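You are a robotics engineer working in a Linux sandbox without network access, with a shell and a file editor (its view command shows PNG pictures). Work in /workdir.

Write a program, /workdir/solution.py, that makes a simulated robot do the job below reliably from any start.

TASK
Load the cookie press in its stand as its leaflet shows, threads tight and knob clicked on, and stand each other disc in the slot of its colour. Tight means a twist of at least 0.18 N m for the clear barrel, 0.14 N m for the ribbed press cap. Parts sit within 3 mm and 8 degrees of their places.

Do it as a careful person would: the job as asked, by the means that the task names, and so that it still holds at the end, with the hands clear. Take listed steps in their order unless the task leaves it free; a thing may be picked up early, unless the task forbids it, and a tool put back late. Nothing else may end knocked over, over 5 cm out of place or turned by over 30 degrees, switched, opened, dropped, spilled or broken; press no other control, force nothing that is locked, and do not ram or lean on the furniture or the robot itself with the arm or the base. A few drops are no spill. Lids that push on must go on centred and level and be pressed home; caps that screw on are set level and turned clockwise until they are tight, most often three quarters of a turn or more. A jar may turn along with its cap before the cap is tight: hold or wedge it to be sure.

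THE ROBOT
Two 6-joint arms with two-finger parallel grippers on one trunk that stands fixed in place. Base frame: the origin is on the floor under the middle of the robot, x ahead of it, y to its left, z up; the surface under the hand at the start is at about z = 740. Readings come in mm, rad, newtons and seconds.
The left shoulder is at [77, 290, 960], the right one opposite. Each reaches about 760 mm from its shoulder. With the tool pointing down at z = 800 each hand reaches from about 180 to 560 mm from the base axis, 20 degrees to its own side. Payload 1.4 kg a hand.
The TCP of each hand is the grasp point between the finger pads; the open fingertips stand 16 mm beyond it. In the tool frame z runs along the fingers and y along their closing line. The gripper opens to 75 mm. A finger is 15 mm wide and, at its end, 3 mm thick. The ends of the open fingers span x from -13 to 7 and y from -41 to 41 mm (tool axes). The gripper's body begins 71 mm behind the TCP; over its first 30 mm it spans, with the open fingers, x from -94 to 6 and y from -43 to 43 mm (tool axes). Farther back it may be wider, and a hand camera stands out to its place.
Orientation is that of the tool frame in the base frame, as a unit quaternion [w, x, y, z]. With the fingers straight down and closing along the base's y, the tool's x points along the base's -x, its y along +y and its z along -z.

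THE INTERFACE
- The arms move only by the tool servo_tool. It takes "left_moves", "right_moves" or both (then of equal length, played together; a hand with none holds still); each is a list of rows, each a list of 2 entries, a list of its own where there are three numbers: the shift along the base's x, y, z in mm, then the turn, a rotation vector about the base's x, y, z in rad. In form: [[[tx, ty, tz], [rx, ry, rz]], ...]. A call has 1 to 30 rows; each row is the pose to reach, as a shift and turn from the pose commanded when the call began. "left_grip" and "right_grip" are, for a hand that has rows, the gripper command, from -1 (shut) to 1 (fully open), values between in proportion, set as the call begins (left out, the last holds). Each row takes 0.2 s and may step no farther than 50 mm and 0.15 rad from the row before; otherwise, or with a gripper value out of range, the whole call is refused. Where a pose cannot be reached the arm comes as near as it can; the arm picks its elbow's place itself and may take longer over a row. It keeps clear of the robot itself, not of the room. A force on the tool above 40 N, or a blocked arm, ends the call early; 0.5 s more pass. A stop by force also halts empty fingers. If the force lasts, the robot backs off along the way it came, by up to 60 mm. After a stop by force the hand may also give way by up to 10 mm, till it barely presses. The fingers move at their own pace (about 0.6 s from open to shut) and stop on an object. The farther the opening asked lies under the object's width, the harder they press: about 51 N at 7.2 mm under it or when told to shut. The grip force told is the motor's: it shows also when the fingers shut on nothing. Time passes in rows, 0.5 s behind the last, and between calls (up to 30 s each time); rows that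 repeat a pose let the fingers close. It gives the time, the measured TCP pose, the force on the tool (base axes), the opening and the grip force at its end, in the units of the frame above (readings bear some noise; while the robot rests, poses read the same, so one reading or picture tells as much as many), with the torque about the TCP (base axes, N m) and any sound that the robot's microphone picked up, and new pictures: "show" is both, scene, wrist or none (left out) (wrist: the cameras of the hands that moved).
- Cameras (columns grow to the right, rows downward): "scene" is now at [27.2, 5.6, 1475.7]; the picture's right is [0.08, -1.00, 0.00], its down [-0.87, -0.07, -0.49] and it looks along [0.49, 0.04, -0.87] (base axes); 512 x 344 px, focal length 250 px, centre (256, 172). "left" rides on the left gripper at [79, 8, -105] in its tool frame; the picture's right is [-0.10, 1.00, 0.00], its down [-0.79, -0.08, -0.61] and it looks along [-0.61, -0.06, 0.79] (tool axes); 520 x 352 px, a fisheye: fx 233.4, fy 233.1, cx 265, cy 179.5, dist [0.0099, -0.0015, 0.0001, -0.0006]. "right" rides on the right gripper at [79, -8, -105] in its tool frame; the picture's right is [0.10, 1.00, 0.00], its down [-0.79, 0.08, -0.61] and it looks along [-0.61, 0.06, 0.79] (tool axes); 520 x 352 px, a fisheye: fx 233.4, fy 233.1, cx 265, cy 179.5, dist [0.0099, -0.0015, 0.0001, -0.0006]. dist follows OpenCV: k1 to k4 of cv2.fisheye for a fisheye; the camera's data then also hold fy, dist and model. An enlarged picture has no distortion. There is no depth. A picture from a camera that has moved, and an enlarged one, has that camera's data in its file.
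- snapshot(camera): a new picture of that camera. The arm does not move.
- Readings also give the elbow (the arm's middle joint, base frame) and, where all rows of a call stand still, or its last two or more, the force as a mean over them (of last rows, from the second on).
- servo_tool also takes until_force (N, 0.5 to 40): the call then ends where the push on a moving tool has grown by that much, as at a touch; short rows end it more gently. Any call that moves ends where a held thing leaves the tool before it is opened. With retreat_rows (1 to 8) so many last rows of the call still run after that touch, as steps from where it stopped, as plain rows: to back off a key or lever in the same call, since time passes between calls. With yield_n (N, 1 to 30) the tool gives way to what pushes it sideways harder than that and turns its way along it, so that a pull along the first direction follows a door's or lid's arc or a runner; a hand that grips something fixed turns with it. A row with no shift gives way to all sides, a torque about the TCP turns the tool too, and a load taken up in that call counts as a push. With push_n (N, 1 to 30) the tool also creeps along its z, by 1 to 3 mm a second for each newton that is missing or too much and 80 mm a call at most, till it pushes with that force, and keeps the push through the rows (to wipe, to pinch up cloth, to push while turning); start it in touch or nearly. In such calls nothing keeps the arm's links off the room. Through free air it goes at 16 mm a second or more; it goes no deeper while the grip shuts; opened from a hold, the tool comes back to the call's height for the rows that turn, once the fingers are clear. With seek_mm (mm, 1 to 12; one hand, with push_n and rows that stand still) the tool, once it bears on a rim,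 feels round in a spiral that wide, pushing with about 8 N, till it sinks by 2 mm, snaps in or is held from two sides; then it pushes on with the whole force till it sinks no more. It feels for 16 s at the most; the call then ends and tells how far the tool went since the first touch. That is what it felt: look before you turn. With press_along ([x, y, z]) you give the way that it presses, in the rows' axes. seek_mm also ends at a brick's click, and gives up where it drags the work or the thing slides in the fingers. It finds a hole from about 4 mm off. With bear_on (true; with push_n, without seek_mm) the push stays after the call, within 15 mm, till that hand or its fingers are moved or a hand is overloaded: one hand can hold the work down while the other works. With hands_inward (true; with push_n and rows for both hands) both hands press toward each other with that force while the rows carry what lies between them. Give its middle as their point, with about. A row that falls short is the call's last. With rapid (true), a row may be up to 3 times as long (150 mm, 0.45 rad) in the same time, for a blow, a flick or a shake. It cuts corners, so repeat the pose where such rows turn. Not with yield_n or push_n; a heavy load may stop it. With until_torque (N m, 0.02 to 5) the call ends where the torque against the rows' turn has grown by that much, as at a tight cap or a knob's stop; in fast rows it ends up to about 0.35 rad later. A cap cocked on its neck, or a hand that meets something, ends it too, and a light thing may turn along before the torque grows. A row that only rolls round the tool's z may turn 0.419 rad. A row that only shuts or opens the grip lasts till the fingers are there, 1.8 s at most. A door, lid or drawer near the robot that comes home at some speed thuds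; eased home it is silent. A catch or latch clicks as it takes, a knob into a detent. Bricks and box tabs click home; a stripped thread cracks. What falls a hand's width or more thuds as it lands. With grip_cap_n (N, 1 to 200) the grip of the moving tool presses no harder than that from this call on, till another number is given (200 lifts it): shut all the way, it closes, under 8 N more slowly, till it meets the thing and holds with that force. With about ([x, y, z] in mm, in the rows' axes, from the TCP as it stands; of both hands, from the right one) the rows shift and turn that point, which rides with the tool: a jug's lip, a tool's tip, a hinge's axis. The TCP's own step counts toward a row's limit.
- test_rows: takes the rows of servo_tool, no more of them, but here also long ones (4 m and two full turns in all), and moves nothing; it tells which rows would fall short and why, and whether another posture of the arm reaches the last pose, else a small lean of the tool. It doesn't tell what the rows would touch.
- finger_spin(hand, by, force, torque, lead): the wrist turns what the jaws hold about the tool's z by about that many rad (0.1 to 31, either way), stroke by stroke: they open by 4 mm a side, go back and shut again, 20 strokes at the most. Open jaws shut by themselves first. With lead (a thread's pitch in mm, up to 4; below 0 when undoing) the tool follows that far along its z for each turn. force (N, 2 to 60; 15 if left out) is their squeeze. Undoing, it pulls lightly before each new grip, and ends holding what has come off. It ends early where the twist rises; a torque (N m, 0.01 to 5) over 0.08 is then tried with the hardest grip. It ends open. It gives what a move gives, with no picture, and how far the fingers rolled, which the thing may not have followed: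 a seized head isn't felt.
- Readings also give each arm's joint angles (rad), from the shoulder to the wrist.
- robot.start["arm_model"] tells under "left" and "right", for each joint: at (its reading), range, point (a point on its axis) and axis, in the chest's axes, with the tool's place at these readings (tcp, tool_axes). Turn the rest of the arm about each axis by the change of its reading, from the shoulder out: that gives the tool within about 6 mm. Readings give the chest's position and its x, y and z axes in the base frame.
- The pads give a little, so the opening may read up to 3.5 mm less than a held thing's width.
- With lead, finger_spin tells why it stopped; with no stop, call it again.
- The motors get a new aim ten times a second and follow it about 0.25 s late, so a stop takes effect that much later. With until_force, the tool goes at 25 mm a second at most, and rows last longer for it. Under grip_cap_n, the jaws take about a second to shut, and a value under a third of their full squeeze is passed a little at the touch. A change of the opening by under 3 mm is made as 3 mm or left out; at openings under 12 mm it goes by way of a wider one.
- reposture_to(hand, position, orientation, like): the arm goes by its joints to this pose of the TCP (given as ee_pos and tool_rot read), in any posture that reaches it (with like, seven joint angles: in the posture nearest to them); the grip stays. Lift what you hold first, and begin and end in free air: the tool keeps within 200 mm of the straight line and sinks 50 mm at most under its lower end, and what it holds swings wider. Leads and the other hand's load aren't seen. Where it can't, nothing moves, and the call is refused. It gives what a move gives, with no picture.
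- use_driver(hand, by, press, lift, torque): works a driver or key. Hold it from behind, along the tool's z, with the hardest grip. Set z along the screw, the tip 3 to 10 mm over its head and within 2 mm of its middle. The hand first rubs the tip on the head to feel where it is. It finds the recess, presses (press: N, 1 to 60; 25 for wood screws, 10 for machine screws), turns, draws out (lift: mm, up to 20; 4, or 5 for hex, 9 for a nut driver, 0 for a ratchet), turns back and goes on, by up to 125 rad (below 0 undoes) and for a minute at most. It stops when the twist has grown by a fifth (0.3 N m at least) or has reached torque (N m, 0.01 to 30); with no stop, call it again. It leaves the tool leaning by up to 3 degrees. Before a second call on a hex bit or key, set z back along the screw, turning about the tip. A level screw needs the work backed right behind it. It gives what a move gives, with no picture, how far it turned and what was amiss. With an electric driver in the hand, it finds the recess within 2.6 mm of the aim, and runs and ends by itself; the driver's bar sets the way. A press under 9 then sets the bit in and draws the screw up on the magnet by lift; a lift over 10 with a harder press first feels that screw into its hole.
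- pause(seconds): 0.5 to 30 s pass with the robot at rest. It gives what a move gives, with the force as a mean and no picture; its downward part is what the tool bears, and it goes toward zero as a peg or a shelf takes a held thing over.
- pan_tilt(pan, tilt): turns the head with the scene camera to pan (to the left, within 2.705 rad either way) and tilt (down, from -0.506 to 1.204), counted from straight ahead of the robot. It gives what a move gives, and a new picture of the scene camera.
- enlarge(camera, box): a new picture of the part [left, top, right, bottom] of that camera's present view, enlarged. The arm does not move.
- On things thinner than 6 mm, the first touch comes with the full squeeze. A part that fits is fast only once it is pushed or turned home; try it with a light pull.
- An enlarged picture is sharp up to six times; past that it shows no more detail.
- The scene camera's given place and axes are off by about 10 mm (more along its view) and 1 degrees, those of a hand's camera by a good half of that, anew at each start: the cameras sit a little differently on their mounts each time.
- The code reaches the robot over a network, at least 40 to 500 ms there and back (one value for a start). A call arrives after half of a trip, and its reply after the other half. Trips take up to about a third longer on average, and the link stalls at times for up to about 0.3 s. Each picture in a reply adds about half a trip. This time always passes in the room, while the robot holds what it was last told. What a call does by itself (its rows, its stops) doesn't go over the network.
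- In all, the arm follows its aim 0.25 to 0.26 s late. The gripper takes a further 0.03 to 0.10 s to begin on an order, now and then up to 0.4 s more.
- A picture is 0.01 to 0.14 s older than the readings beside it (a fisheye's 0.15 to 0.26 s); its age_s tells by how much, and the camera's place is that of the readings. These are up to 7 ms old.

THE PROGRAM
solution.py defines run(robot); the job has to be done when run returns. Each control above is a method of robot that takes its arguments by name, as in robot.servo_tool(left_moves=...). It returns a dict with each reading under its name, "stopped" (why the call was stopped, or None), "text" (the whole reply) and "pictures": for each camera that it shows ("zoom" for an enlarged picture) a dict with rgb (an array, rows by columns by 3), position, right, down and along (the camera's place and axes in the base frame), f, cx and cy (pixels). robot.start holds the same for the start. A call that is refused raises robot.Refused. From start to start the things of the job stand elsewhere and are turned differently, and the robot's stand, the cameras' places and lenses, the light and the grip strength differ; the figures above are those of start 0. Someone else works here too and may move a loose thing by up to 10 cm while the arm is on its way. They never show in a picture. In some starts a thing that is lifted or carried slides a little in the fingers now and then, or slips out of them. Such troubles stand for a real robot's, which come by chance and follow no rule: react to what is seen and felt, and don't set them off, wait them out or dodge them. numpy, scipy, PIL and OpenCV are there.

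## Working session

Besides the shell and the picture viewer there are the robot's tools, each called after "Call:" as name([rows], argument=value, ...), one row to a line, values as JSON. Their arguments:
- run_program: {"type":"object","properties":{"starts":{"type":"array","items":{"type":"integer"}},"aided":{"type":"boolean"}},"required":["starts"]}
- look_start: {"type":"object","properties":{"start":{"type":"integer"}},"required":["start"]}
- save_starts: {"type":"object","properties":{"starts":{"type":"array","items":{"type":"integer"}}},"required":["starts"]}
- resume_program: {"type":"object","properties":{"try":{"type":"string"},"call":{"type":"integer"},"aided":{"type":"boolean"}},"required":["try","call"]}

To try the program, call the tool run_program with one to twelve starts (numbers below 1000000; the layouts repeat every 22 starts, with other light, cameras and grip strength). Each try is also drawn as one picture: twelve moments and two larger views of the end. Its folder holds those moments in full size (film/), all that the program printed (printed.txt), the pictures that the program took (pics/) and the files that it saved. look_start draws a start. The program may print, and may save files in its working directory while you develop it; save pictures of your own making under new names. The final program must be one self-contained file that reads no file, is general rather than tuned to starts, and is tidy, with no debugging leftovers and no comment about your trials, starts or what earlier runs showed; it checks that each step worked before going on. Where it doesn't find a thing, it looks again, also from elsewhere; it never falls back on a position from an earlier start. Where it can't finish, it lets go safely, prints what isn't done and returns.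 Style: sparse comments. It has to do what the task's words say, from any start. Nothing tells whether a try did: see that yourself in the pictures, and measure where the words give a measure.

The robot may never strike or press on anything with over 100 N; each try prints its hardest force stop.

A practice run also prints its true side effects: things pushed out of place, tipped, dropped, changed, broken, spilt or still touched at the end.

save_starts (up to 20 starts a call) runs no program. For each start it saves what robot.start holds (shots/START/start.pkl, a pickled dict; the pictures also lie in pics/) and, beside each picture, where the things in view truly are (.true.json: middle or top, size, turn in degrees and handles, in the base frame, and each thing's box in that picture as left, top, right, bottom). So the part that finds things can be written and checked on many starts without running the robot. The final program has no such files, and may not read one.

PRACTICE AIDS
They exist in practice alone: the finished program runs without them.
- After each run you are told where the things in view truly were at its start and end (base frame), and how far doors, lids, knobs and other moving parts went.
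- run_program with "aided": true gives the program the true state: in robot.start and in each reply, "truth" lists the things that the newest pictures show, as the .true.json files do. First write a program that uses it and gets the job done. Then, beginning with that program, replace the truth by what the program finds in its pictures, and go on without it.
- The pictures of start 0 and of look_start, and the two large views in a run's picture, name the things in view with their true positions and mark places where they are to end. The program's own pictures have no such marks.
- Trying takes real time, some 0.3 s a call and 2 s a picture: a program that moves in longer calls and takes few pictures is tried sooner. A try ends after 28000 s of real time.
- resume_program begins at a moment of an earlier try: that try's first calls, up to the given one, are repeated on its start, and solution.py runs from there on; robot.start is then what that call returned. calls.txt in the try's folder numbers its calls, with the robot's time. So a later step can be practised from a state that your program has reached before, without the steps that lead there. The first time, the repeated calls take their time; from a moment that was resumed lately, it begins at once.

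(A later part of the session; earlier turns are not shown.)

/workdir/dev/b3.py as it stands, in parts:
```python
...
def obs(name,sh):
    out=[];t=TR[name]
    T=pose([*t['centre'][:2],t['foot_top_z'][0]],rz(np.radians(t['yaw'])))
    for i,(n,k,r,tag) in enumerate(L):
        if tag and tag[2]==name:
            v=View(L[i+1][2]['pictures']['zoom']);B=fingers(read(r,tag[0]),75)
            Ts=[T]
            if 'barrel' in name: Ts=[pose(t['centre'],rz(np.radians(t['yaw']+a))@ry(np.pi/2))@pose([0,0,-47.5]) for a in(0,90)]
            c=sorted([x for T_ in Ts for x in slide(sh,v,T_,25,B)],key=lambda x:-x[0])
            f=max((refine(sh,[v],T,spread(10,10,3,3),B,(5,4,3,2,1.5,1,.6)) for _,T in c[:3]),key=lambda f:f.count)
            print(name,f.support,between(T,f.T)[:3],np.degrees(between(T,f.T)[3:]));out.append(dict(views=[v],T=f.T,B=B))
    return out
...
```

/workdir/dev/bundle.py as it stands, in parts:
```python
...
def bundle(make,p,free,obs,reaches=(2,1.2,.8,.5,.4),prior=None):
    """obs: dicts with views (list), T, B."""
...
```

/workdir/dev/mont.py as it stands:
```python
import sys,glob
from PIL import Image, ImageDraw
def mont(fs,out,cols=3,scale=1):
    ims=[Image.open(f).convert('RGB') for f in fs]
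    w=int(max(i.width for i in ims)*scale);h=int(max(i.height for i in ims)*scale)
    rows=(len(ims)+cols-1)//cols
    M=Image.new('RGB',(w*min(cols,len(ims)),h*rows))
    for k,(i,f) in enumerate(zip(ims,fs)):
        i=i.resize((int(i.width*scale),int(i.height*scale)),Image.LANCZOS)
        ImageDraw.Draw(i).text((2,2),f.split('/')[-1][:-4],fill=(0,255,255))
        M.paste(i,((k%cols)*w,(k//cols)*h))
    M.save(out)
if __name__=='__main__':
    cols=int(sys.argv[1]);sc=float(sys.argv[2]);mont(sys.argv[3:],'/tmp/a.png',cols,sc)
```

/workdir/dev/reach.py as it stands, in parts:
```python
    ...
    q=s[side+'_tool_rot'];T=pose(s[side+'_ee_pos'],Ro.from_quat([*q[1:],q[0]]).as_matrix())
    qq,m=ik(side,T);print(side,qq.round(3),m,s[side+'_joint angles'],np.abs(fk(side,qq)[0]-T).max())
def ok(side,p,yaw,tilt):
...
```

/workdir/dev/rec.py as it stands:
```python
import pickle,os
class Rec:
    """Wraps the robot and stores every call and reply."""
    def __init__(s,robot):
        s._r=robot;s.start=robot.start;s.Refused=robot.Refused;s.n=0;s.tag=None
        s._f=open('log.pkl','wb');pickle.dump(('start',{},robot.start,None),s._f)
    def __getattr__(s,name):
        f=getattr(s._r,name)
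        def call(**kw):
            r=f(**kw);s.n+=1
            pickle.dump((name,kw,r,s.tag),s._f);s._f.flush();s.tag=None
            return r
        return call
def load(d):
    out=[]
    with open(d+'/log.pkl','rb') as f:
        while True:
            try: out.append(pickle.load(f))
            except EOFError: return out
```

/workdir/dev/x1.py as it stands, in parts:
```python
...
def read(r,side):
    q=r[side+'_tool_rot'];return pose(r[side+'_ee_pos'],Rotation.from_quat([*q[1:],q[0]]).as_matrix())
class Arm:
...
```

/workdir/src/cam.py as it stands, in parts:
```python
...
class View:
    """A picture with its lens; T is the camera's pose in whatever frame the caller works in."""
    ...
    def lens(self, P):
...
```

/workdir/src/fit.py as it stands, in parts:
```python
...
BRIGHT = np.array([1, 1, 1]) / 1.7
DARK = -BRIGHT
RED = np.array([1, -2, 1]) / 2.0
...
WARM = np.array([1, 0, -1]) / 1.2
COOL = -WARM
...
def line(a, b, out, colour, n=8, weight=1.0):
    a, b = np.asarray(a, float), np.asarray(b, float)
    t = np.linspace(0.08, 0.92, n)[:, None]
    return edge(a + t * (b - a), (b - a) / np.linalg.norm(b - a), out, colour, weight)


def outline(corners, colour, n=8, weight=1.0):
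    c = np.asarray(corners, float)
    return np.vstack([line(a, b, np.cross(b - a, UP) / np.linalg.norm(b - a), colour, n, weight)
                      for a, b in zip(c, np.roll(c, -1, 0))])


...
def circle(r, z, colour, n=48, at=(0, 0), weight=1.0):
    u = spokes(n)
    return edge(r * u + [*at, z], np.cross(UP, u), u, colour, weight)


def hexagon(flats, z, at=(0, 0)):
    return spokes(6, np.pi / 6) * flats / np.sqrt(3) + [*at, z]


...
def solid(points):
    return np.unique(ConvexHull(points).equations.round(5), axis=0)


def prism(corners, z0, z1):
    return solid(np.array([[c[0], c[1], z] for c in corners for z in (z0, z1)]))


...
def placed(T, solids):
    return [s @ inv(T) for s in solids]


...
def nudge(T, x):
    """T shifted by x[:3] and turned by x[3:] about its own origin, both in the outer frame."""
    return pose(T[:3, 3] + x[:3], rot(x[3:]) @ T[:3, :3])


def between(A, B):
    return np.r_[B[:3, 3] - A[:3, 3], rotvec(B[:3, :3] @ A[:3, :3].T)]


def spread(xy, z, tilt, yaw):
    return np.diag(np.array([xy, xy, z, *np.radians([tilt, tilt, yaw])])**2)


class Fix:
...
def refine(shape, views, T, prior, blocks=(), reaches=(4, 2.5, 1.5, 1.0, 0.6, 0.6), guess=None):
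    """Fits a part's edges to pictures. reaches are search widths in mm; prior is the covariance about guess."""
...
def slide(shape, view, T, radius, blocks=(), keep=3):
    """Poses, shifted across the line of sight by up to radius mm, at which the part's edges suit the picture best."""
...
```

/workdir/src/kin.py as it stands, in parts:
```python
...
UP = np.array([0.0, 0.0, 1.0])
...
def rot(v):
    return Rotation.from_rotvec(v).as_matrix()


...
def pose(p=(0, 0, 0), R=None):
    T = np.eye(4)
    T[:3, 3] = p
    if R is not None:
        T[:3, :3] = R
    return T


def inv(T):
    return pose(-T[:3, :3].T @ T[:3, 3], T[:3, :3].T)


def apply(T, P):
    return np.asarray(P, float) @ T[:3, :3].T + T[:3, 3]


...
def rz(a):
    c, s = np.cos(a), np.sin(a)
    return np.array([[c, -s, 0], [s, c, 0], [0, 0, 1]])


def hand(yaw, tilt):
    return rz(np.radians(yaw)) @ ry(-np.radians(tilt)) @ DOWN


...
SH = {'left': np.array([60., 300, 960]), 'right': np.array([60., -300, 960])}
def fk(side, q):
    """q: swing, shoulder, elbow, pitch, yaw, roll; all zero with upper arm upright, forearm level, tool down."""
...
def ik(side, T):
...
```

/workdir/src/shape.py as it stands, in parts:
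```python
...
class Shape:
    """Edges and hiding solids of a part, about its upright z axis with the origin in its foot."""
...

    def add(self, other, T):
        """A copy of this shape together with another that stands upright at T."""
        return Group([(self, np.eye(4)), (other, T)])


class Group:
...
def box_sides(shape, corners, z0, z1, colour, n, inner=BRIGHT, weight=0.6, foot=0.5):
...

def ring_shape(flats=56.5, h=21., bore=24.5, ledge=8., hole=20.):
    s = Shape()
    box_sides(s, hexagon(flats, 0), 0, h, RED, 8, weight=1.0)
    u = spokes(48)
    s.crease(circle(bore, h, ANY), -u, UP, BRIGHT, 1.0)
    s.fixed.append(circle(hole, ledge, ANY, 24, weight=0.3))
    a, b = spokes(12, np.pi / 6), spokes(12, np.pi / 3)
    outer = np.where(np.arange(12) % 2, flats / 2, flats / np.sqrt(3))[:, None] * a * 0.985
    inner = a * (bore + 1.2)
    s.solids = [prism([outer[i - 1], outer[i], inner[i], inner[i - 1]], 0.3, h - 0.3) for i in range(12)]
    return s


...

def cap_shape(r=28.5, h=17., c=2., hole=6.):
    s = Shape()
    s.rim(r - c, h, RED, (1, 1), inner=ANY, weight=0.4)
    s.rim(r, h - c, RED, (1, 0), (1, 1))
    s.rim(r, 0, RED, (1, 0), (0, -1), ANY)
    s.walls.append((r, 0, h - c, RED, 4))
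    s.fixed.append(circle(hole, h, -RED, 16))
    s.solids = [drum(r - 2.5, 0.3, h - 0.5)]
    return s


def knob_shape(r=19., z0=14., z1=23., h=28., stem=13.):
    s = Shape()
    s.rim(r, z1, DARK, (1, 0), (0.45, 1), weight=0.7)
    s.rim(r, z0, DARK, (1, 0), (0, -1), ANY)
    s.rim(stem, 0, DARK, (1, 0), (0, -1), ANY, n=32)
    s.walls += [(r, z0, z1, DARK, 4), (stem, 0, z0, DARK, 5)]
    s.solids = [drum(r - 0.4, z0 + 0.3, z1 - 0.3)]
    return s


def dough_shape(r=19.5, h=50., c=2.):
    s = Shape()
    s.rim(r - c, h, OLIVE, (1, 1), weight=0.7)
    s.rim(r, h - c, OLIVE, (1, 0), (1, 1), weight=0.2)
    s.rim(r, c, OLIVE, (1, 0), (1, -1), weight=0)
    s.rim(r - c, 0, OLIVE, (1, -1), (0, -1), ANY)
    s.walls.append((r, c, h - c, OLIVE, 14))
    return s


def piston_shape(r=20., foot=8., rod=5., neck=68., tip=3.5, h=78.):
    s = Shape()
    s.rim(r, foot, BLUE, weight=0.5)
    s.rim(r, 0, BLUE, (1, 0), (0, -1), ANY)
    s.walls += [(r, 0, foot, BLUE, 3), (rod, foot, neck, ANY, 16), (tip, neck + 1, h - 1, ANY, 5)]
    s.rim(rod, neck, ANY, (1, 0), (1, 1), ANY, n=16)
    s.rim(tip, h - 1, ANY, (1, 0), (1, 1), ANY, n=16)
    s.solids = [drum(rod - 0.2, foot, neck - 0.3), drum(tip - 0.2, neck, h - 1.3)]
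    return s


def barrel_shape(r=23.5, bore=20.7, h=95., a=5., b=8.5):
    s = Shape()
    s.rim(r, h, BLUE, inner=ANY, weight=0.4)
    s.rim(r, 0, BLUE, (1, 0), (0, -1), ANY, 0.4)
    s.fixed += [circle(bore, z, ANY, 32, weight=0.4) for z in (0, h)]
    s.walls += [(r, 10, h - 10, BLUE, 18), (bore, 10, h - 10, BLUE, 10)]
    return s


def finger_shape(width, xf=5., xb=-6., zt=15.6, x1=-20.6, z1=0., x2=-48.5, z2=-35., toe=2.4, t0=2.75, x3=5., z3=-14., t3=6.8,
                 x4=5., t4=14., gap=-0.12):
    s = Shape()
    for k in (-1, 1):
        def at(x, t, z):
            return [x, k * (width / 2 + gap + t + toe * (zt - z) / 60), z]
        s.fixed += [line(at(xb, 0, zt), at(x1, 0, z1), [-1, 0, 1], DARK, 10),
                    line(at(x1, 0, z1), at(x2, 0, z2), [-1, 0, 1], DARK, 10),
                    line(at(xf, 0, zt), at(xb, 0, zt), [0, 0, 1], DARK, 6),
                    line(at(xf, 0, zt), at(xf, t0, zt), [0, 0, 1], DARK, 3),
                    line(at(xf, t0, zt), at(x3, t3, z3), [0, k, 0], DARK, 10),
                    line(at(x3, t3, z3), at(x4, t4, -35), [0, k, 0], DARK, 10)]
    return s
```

View /tmp/a.png

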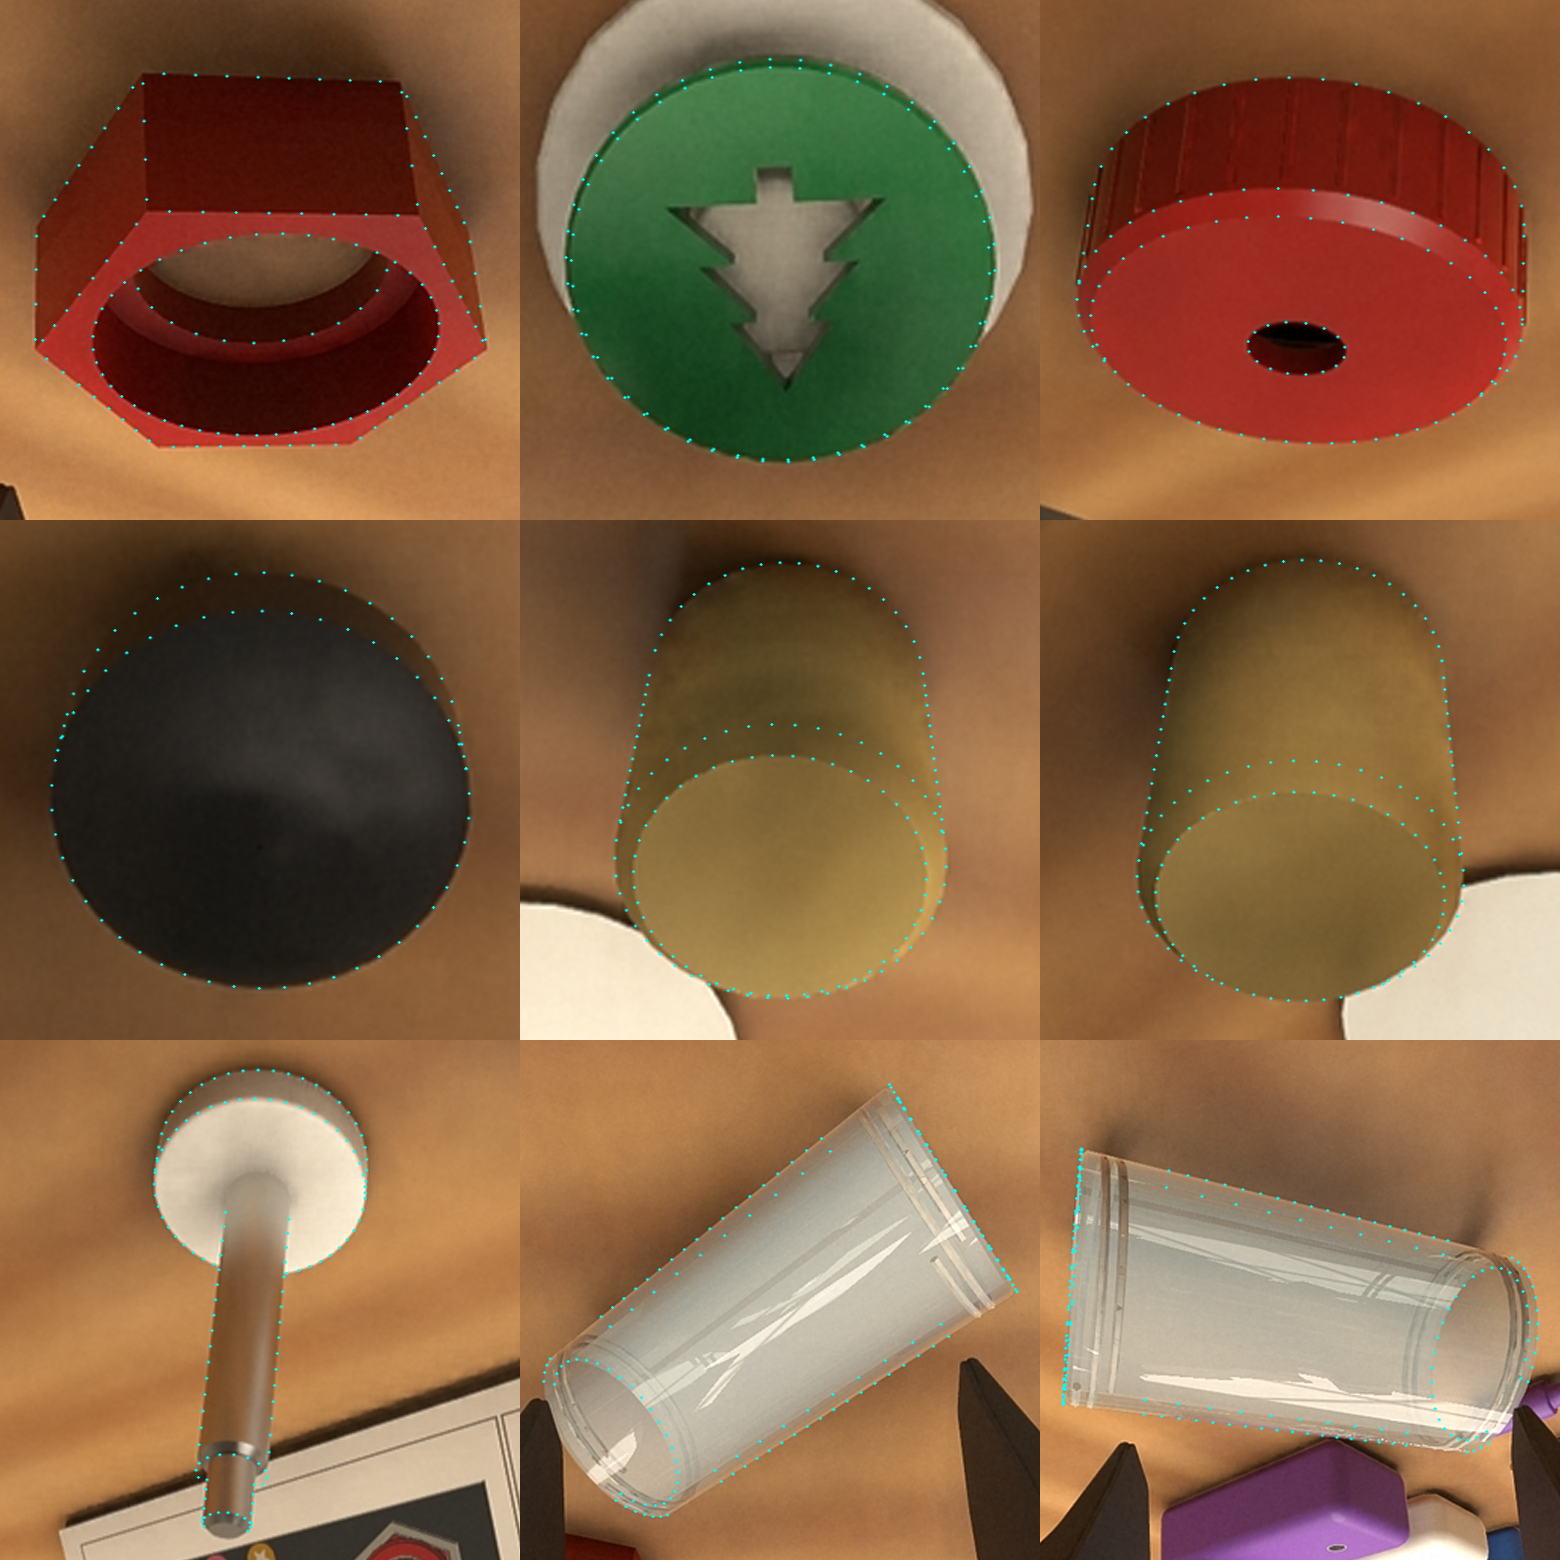

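```bash
cd /workdir
python3 - <<'E'
import re
p='/workdir/src/shape.py';s=open(p).read()
s=s.replace("flats=56.5, h=21., bore=24.5, ledge=8., hole=20.","flats=56.5, h=21., bore=24.6, ledge=6.5, hole=19.4")
s=s.replace("r=28.5, h=17., c=2., hole=6.","r=28.5, h=16.65, c=2., hole=6.33")
s=s.replace("z0=14., z1=23., h=28., stem=13.","z0=14.3, z1=23.4, h=28., stem=11.6")
s=s.replace("r=19.5, h=50., c=2.","r=19.5, h=50., c=2.5")
s=s.replace("foot=8., rod=5., neck=68., tip=3.5, h=78.","foot=6.6, rod=6., neck=67., tip=4., h=78.")
s=s.replace("r=23.5, bore=20.7, h=95., a=5., b=8.5","r=24., bore=21., h=95.")
s=s.replace("xf=5., xb=-6., zt=15.6, x1=-20.6, z1=0., x2=-48.5, z2=-35., toe=2.4, t0=2.75, x3=5., z3=-14., t3=6.8,","xf=5., xb=-6., zt=15.6, x1=-21.3, z1=1., x2=-49., z2=-34., toe=2.34, t0=2.82, x3=5.1, z3=-11.1, t3=6.54,")
s=s.replace("x4=5., t4=14.","x4=5.3, t4=15.06").replace("at(x4, t4, -35)","at(x4, t4, -34)")
s=s.replace('''
    def add(self, other, T):
        """A copy of this shape together with another that stands upright at T."""
        return Group([(self, np.eye(4)), (other, T)])
''','')
s+='''

def rectangle(a, b, at=(0, 0)):
    return np.array([[-a, -b, 0], [a, -b, 0], [a, b, 0], [-a, b, 0]], float) + [*at, 0]


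DECK, SOCKET = 22.0, np.array([-85.05, 0.0, 22.0])
SLOTS = 5.05 + 35.04 * np.arange(4)


def stand_shape():
    s = Shape()
    s.fixed = [outline(hexagon(68.3, 30, SOCKET[:2]), BRIGHT, 10), outline(hexagon(56.85, 30, SOCKET[:2]), DARK, 10)]
    for x, colour in zip(SLOTS, (WARM, RED, COOL, WARM)):
        s.fixed.append(circle(10.1, DECK, colour, 16, (x, -36)))
        s.fixed += [line([x + 2.6 * k, -22.7, DECK], [x + 2.6 * k, 22.7, DECK], [k, 0, 0], DARK, 6, 0.4)
                    for k in (-1, 1)]
    box_sides(s, rectangle(140, 48), 0, DECK, COOL, 14, weight=0.4, foot=0)
    return s


def finger_blocks(width):
    """What the hand hides, a little enlarged, in the tool frame."""
    tip = [(7, -1, 17.5), (-8, -1, 17.5), (7, 4.5, 17.5), (-8, 4.5, 17.5)]
    knee = [(7, -0.5, -11), (-33, -0.5, -11), (7, 9, -11), (-33, 9, -11)]
    root = [(8, 0, -72), (-84, 0, -72), (8, 36, -72), (-84, 36, -72)]
    blocks = [solid([(x, k * (width / 2 + t), z) for x, t, z in part])
              for k in (-1, 1) for part in (tip + knee, knee + root)]
    return blocks + [prism(rectangle(55, 85, (-45, 0)), -150, -61)]
'''
open(p,'w').write(s)
E
cat > src/arm.py <<'E'
from shape import *

TABLE = 740.0
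LOW = np.array([-2.3, -1.45, -1.5, -3.05, -1.48, -2.03])
HIGH = np.array([2.3, 2.0, 1.42, -0.06, 1.48, 2.03])
SAG = np.array([0.0, 0.0003, 0.002, 0.009, 0.009, 0.0])
PLAY = np.array([1.5, 1.0, 1.0, 2.5, 2.5, 3.0]) / 1000


class Trouble(Exception):
    """A step didn't come out as it should."""


def gravity(side, q):
    T, points, axes = fk(side, q)
    masses = [(1.0, (points[1] + points[2]) / 2, 2), (0.9, (points[2] + points[3]) / 2, 3), (0.4, points[3], 4),
              (0.35, points[4], 5), (0.75, points[4] + 70 * T[:3, 2], 6)]
    lever = np.array([sum(m * (c - points[j]) for m, c, k in masses if j < k) for j in range(6)])
    return 9.81e-3 * (np.cross(UP, lever) * axes).sum(1)


def jacobian(side, q):
    T, points, axes = fk(side, q)
    return np.vstack([np.cross(axes, T[:3, 3] - points).T, axes.T])


def blend(A, B, t):
    return nudge(A, t * between(A, B))


class Belief:
    """Kalman filter over the errors of both arms and of the head camera, and over the stand's place."""
    ARM = {'left': 0, 'right': 18}
    HEAD, STAND = slice(36, 42), slice(42, 48)

    def __init__(self):
        arm = np.r_[np.radians([1.2, 0.8, 1.2, 2.5, 2.5, 2.5]), PLAY, 1, 1, 1, np.radians([0.4] * 3)]
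        self.x = np.zeros(48)
        self.P = np.diag(np.r_[arm, arm, 10, 10, 14, np.radians([1.2] * 3), np.zeros(6)]**2)
        self.stand0 = None

    def stand(self, x=None):
        return nudge(self.stand0, (self.x if x is None else x)[self.STAND])

    def reset_stand(self, T):
        self.stand0 = T
        self.x[self.STAND] = 0
        self.P[self.STAND] = self.P[:, self.STAND] = 0
        self.P[self.STAND, self.STAND] = spread(30, 0.5, 0.05, 10)

    def loosen_stand(self, mm, degrees):
        self.P[self.STAND, self.STAND] += spread(mm, 0, 0, degrees)

    def travelled(self, side, dq):
        """Play in the joints is forgotten as they move."""
        i = self.ARM[side] + np.arange(6, 12)
        keep = np.exp(-np.abs(dq) / 0.08)
        self.x[i] *= keep
        self.P[i] *= keep[:, None]
        self.P[:, i] *= keep
        self.P[i, i] += (1 - keep**2) * PLAY**2

    def sight(self, camera, place, own):
        """Prepares a sighting of a part at place(x), unsure by own. Gives its covariance and the update."""
        x0 = np.r_[self.x, np.zeros(6)]
        P = np.zeros((54, 54))
        P[:48, :48], P[48:, 48:] = self.P, own
        now = camera(x0)

        def linear(x):
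            def seen(y):
                return now @ inv(camera(y)) @ nudge(place(y), y[48:])
            T = seen(x)
            return T, np.array([between(T, seen(x + d)) for d in 1e-4 * np.eye(54)]).T * 1e4

        H0 = linear(x0)[1]
        floor = spread(0.1, 0.1, 0.05, 0.05)
        S0 = H0 @ P @ H0.T + floor

        def update(fix):
            x = x0
            for _ in range(3):
                T, H = linear(x)
                S = H @ P @ H.T + floor
                K = P @ H.T @ np.linalg.inv(S)
                x = x0 + K @ (between(T, fix.T) + H @ (x - x0))
            gained = np.linalg.inv(fix.cov) - np.linalg.inv(S0)
            after = P - K @ (S - np.linalg.inv(np.linalg.inv(S) + gained)) @ K.T
            self.x, self.P = x[:48], (after + after.T)[:48, :48] / 2
            return nudge(place(x), x[48:])
        return S0, update


class Arm:
    """One arm, moved and read in true coordinates."""

    def __init__(self, robot, side, belief):
        self.robot, self.side, self.belief = robot, side, belief
        self.sign = 1 if side == 'left' else -1
        self.q = self.command = None
        self.take(robot.start)
        self.lens = View(robot.start['pictures'][side])
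        self.mount = inv(self.read) @ self.lens.T
        self.lag = np.array([1, -1])[:, None] * np.array([6, 14, 12, 11, 9, 8]) / 1000
        self.way = np.zeros(6)
        self.ready = False

    def take(self, reply):
        w, *xyz = reply[self.side + '_tool_rot']
        self.read = pose(reply[self.side + '_ee_pos'], Rotation.from_quat([*xyz, w]).as_matrix())
        a = np.delete(reply[self.side + '_joint angles'], 2) - np.pi / 2 * np.array([0, 0, 1, 1, 1, 0])
        q = a * [-self.sign, 1, 1, 1, self.sign, self.sign]
        J = jacobian(self.side, q)[:3]
        q = q + J.T @ np.linalg.solve(J @ J.T + 200**2 * np.eye(3), self.read[:3, 3] - fk(self.side, q)[0][:3, 3])
        if self.q is not None:
            self.belief.travelled(self.side, q - self.q)
        self.q, self.width, self.reply = q, reply[self.side + '_width'], reply
        self.bend = SAG * gravity(self.side, q)
        return reply

    def errors(self, x=None):
        e = (self.belief.x if x is None else x)[Belief.ARM[self.side]:][:18]
        return e[:6] + e[6:12], pose(e[12:15], rot(e[15:]))

    def tool(self, x=None):
        offset, end = self.errors(x)
        return fk(self.side, self.q + self.bend + offset)[0] @ end

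    def camera(self, x=None):
        return self.tool(x) @ self.mount

    def tool_at(self, q):
        offset, end = self.errors()
        return fk(self.side, q + SAG * gravity(self.side, q) + offset)[0] @ end

    def joints(self, T):
        """Joint readings that put the tool truly at T, and the reach left over in mm."""
        offset, end = self.errors()
        q, spare = ik(self.side, T @ inv(end))
        return q - offset - SAG * gravity(self.side, q - offset), spare

    def to_read(self, direction):
        return fk(self.side, self.q)[0][:3, :3] @ self.tool()[:3, :3].T @ direction

    def sync(self):
        """Makes the commanded pose known again."""
        T = fk(self.side, self.q)[0]
        x, y, z, w = Rotation.from_matrix(T[:3, :3]).as_quat()
        like = np.insert(self.q * [-self.sign, 1, 1, 1, self.sign, self.sign]
                         + np.pi / 2 * np.array([0, 0, 1, 1, 1, 0]), 2, 0)
        try:
            self.take(self.robot.reposture_to(hand=self.side, position=T[:3, 3].tolist(),
                                              orientation=[float(a) for a in (w, x, y, z)], like=like.tolist()))
        except self.robot.Refused:
            pass
        self.command = T

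    def send(self, poses, grip=None, **options):
        start = fk(self.side, self.q)[0] if self.command is None else self.command
        rows = [between(start, T).reshape(2, 3).tolist() for T in poses]
        if grip is not None:
            options[self.side + '_grip'] = float(np.clip(grip / 37.5 - 1, -1, 1))
        reply = self.take(self.robot.servo_tool(**{self.side + '_moves': rows}, **options))
        kept = self.command is not None and not reply['stopped'] and 'out of reach' not in reply['text']
        self.command = poses[-1] if kept and 'push_n' not in options else None
        return reply

    def follow(self, path, hold=0, free=True, **options):
        """Runs through joint readings, one a row, leading each joint by the lag that its friction causes."""
        start = self.command if self.command is not None else fk(self.side, self.q)[0]
        lead, last, poses = ik(self.side, start)[0] - self.q, self.q, [start]
        band = self.lag[0] - self.lag[1]
        if np.abs(lead).max() > 0.15:
            lead = np.zeros(6)
        origin = self.q
        for q in path:
            lead = np.clip(lead + (q - last) * band / 0.003, self.lag[1], self.lag[0])
            self.way = np.clip(self.way + (q - last) / 0.006, -1, 1)
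            T, last = fk(self.side, np.clip(q + lead, LOW - 0.02, HIGH + 0.02))[0], q
            step = between(poses[-1], T)
            n = int(max(np.linalg.norm(step[:3]) / 48, np.linalg.norm(step[3:]) / 0.145)) + 1
            poses += [blend(poses[-1], T, k / n) for k in range(1, n + 1)]
        poses = poses[1:] + poses[-1:] * hold
        while poses:
            batch, poses = poses[:30], poses[30:]
            known = self.command is not None
            reply = self.send(batch, **options)
            if reply['stopped'] or 'out of reach' in reply['text']:
                return reply
            if not known and poses:
                shift = fk(self.side, self.q)[0]
                poses = [nudge(T, between(batch[-1], shift)) for T in poses]
        if free and self.command is not None:
            for j in np.flatnonzero((np.abs(self.q - origin) > 0.008) & (np.abs(self.way) > 0.99)):
                k = int(self.way[j] < 0)
                self.lag[k, j] += 0.35 * np.clip(last[j] + lead[j] - self.q[j] - self.lag[k, j], -0.01, 0.01)
            self.lag[0] = np.maximum(self.lag[0], self.lag[1] + 0.004)
        return reply

    def straight(self, goals, step=12.0, turn=0.06):
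        """Joint readings along straight lines through true poses."""
        path, last = [], self.tool()
        for T in goals:
            d = between(last, T)
            n = int(max(np.linalg.norm(d[:3]) / step, np.linalg.norm(d[3:]) / turn)) + 1
            path += [self.joints(blend(last, T, k / n))[0] for k in range(1, n + 1)]
            last = T
        return path

    def go(self, *goals, step=12.0, turn=0.06, **options):
        return self.follow(self.straight(goals, step, turn), **options)

    def swing(self, stops, pace=1.0, **options):
        """Through joint readings by the joints, easing in and out."""
        fine = [self.q]
        for q in stops:
            fine += list(np.linspace(fine[-1], q, 21)[1:])
        poses = [fk(self.side, q)[0] for q in fine]
        steps = np.array([between(a, b) for a, b in zip(poses, poses[1:])])
        cost = np.r_[0, np.cumsum(np.maximum(np.linalg.norm(steps[:, :3], axis=1) / 40,
                                             np.linalg.norm(steps[:, 3:], axis=1) / 0.13) + 1e-6)] / pace
        n = int(cost[-1]) + 2
        ease = np.minimum(np.minimum(np.arange(n) + 1, n - np.arange(n)) / 2, 1)
        at = np.cumsum(ease) / ease.sum() * cost[-1]
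        return self.follow(np.array([np.interp(at, cost, a) for a in np.array(fine).T]).T, **options)

    def miss(self, T):
        d = between(self.tool(), T)
        return np.linalg.norm(d[:3]) + 30 * np.linalg.norm(d[3:])

    def settle(self, T, within=0.8, tries=3, **options):
        for _ in range(tries):
            if self.miss(T) <= within:
                break
            self.go(T, **options)
        return self.miss(T)

    def grip(self, width, rows=1, **options):
        start = fk(self.side, self.q)[0] if self.command is None else self.command
        return self.send([start] * rows, grip=width, **options)

    def view(self, picture):
        return View(picture, self.camera())

    def wide(self):
        return self.view(self.take(self.robot.snapshot(camera=self.side))['pictures'][self.side])

    def close_up(self, points, least=90):
        """An enlarged picture that holds these points of the base frame."""
        self.lens.T = self.camera()
        uv = self.lens.px(np.atleast_2d(points))
        half = np.clip(np.ptp(uv, axis=0).max() / 2 + 10, least / 2, 140)
        middle = np.clip((uv.min(0) + uv.max(0)) / 2, half, [self.lens.w - half, self.lens.h - half])
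        box = np.r_[middle - half, middle + half].round().tolist()
        return self.view(self.robot.enlarge(camera=self.side, box=box)['pictures']['zoom'])

    def blocks(self):
        return placed(self.tool(), finger_blocks(self.width))

    def find_fingers(self):
        """Finds the fingers in the hand's own picture, which tells where its camera truly sits."""
        shape, tool = finger_shape(self.width), self.tool()
        view = self.close_up(apply(tool, [[0, -55, -25], [0, 55, -25], [0, 0, 35]]))
        starts = [s for depth in (-12, -6, 0, 6, 12)
                  for s in slide(shape, view, pose(depth * view.T[:3, 2]) @ tool, 16, keep=1)]
        fixes = [refine(shape, [view], T, spread(6, 6, 0.6, 0.6), reaches=(3, 2, 1, 0.6, 0.4, 0.4), guess=tool)
                 for _, T in sorted(starts, key=lambda s: -s[0])[:3]]
        best = max(fixes, key=lambda f: f.count)
        if best.support > 0.7:
            self.mount = inv(best.T) @ view.T
        return best.support > 0.7


def search(shape, views, T, prior, blocks=(), radius=None, turns=(0,)):
    """Fits a part that may be some way off its expected pose T."""
    radius = radius or float(np.clip(3 * np.sqrt(np.linalg.eigvalsh(prior[:3, :3])[-1]), 4, 60))
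    starts = sorted((s for a in turns for s in slide(shape, views[0], T @ pose(R=rz(np.radians(a))), radius, blocks, 2)),
                    key=lambda s: -s[0])
    reaches = [r for r in (6, 4, 2.5) if r < radius / 3] + [1.8, 1.2, 0.8, 0.5, 0.5]
    fixes = [refine(shape, views, S, prior, blocks, reaches, T)
             for score, S in starts[:3] if score > 0.7 * starts[0][0]]
    return max(fixes, key=lambda f: f.count, default=Fix(T, prior, 0.0, 0, 9.0))
E
cat > solution.py <<'E'
import sys;sys.path[:0]=['/workdir/src','/workdir/dev']
from arm import *
from rec import Rec
import time
np.set_printoptions(precision=2,suppress=True,linewidth=200)
def run(robot):
    robot=Rec(robot);B=Belief();t0=time.time()
    A={s:Arm(robot,s,B) for s in('left','right')}
    for a in A.values():
        a.sync();print(a.reply['text'].split('\n')[0],a.reply['text'].split('\n')[-5:-3],between(a.command,fk(a.side,a.q)[0]))
        print('fingers',a.find_fingers(),a.mount[:3,3])
        a.swing([np.array([a.sign*1.2,-0.25,0.3,-0.12,0,0])]);print(a.tool()[:3,3],a.reply['stopped'])
    r=robot.pan_tilt(pan=0,tilt=1.03)
    for box in([40,75,280,236],[232,75,472,236]): robot.enlarge(camera='scene',box=box)
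    t=[t for t in r['truth']+robot.start['truth'] if 'stand' in t['name']][0]
    B.reset_stand(pose([*t['centre'][:2],740],rz(np.radians(t['yaw']))));S=stand_shape()
    print('t',time.time()-t0)
    for a in A.values():
        c=B.stand()[:3,3];d=c-SH[a.side];az=np.degrees(np.arctan2(d[1],d[0]));u=rz(np.radians(az))[:,0];dist=np.hypot(*d[:2])
        park=a.q
        for yaw,tilt in((0,15),(55,15),(-55,15)):
            p=SH[a.side]+u*min(dist,450);p[2]=890
            T=pose(p,hand(az+yaw,tilt));q,sp=a.joints(T)
            a.swing([q]);e=between(a.tool(),T)[:3]
            v=a.wide();S0,up=B.sight(a.camera,B.stand,np.zeros((6,6)))
            f=search(S,[v],B.stand(),S0,a.blocks(),turns=(0,-4,4) if yaw==0 else (0,))
            before=a.tool()
            if f.support>.5: up(f)
            print(a.side,'spare',round(sp),'e',e,f'sup {f.support:.2f} {f.count}','shift',between(before,a.tool())[:3],np.degrees(between(before,a.tool())[3:]))
        print(np.degrees(a.errors()[0]),B.x[Belief.ARM[a.side]+12:][:3],B.x[42:])
        p[2]=870;p-=20*u;T=pose(p,hand(az,15));a.swing([a.joints(T)[0]]);rng=np.random.default_rng(1);E=[]
        for i in range(4):
            T=pose(p+[*rng.normal(0,2,2),-8*(i%2)],hand(az+rng.normal(0,1),15))
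            o=[]
            for k in range(3): a.go(T);o.append(between(a.tool(),T)[:3])
            print(' ',np.array(o).ravel().round(1))
        print('lag',a.lag.ravel()*1000)
        a.swing([park])
    print('t',time.time()-t0)
E
```

```text
(no output)
```

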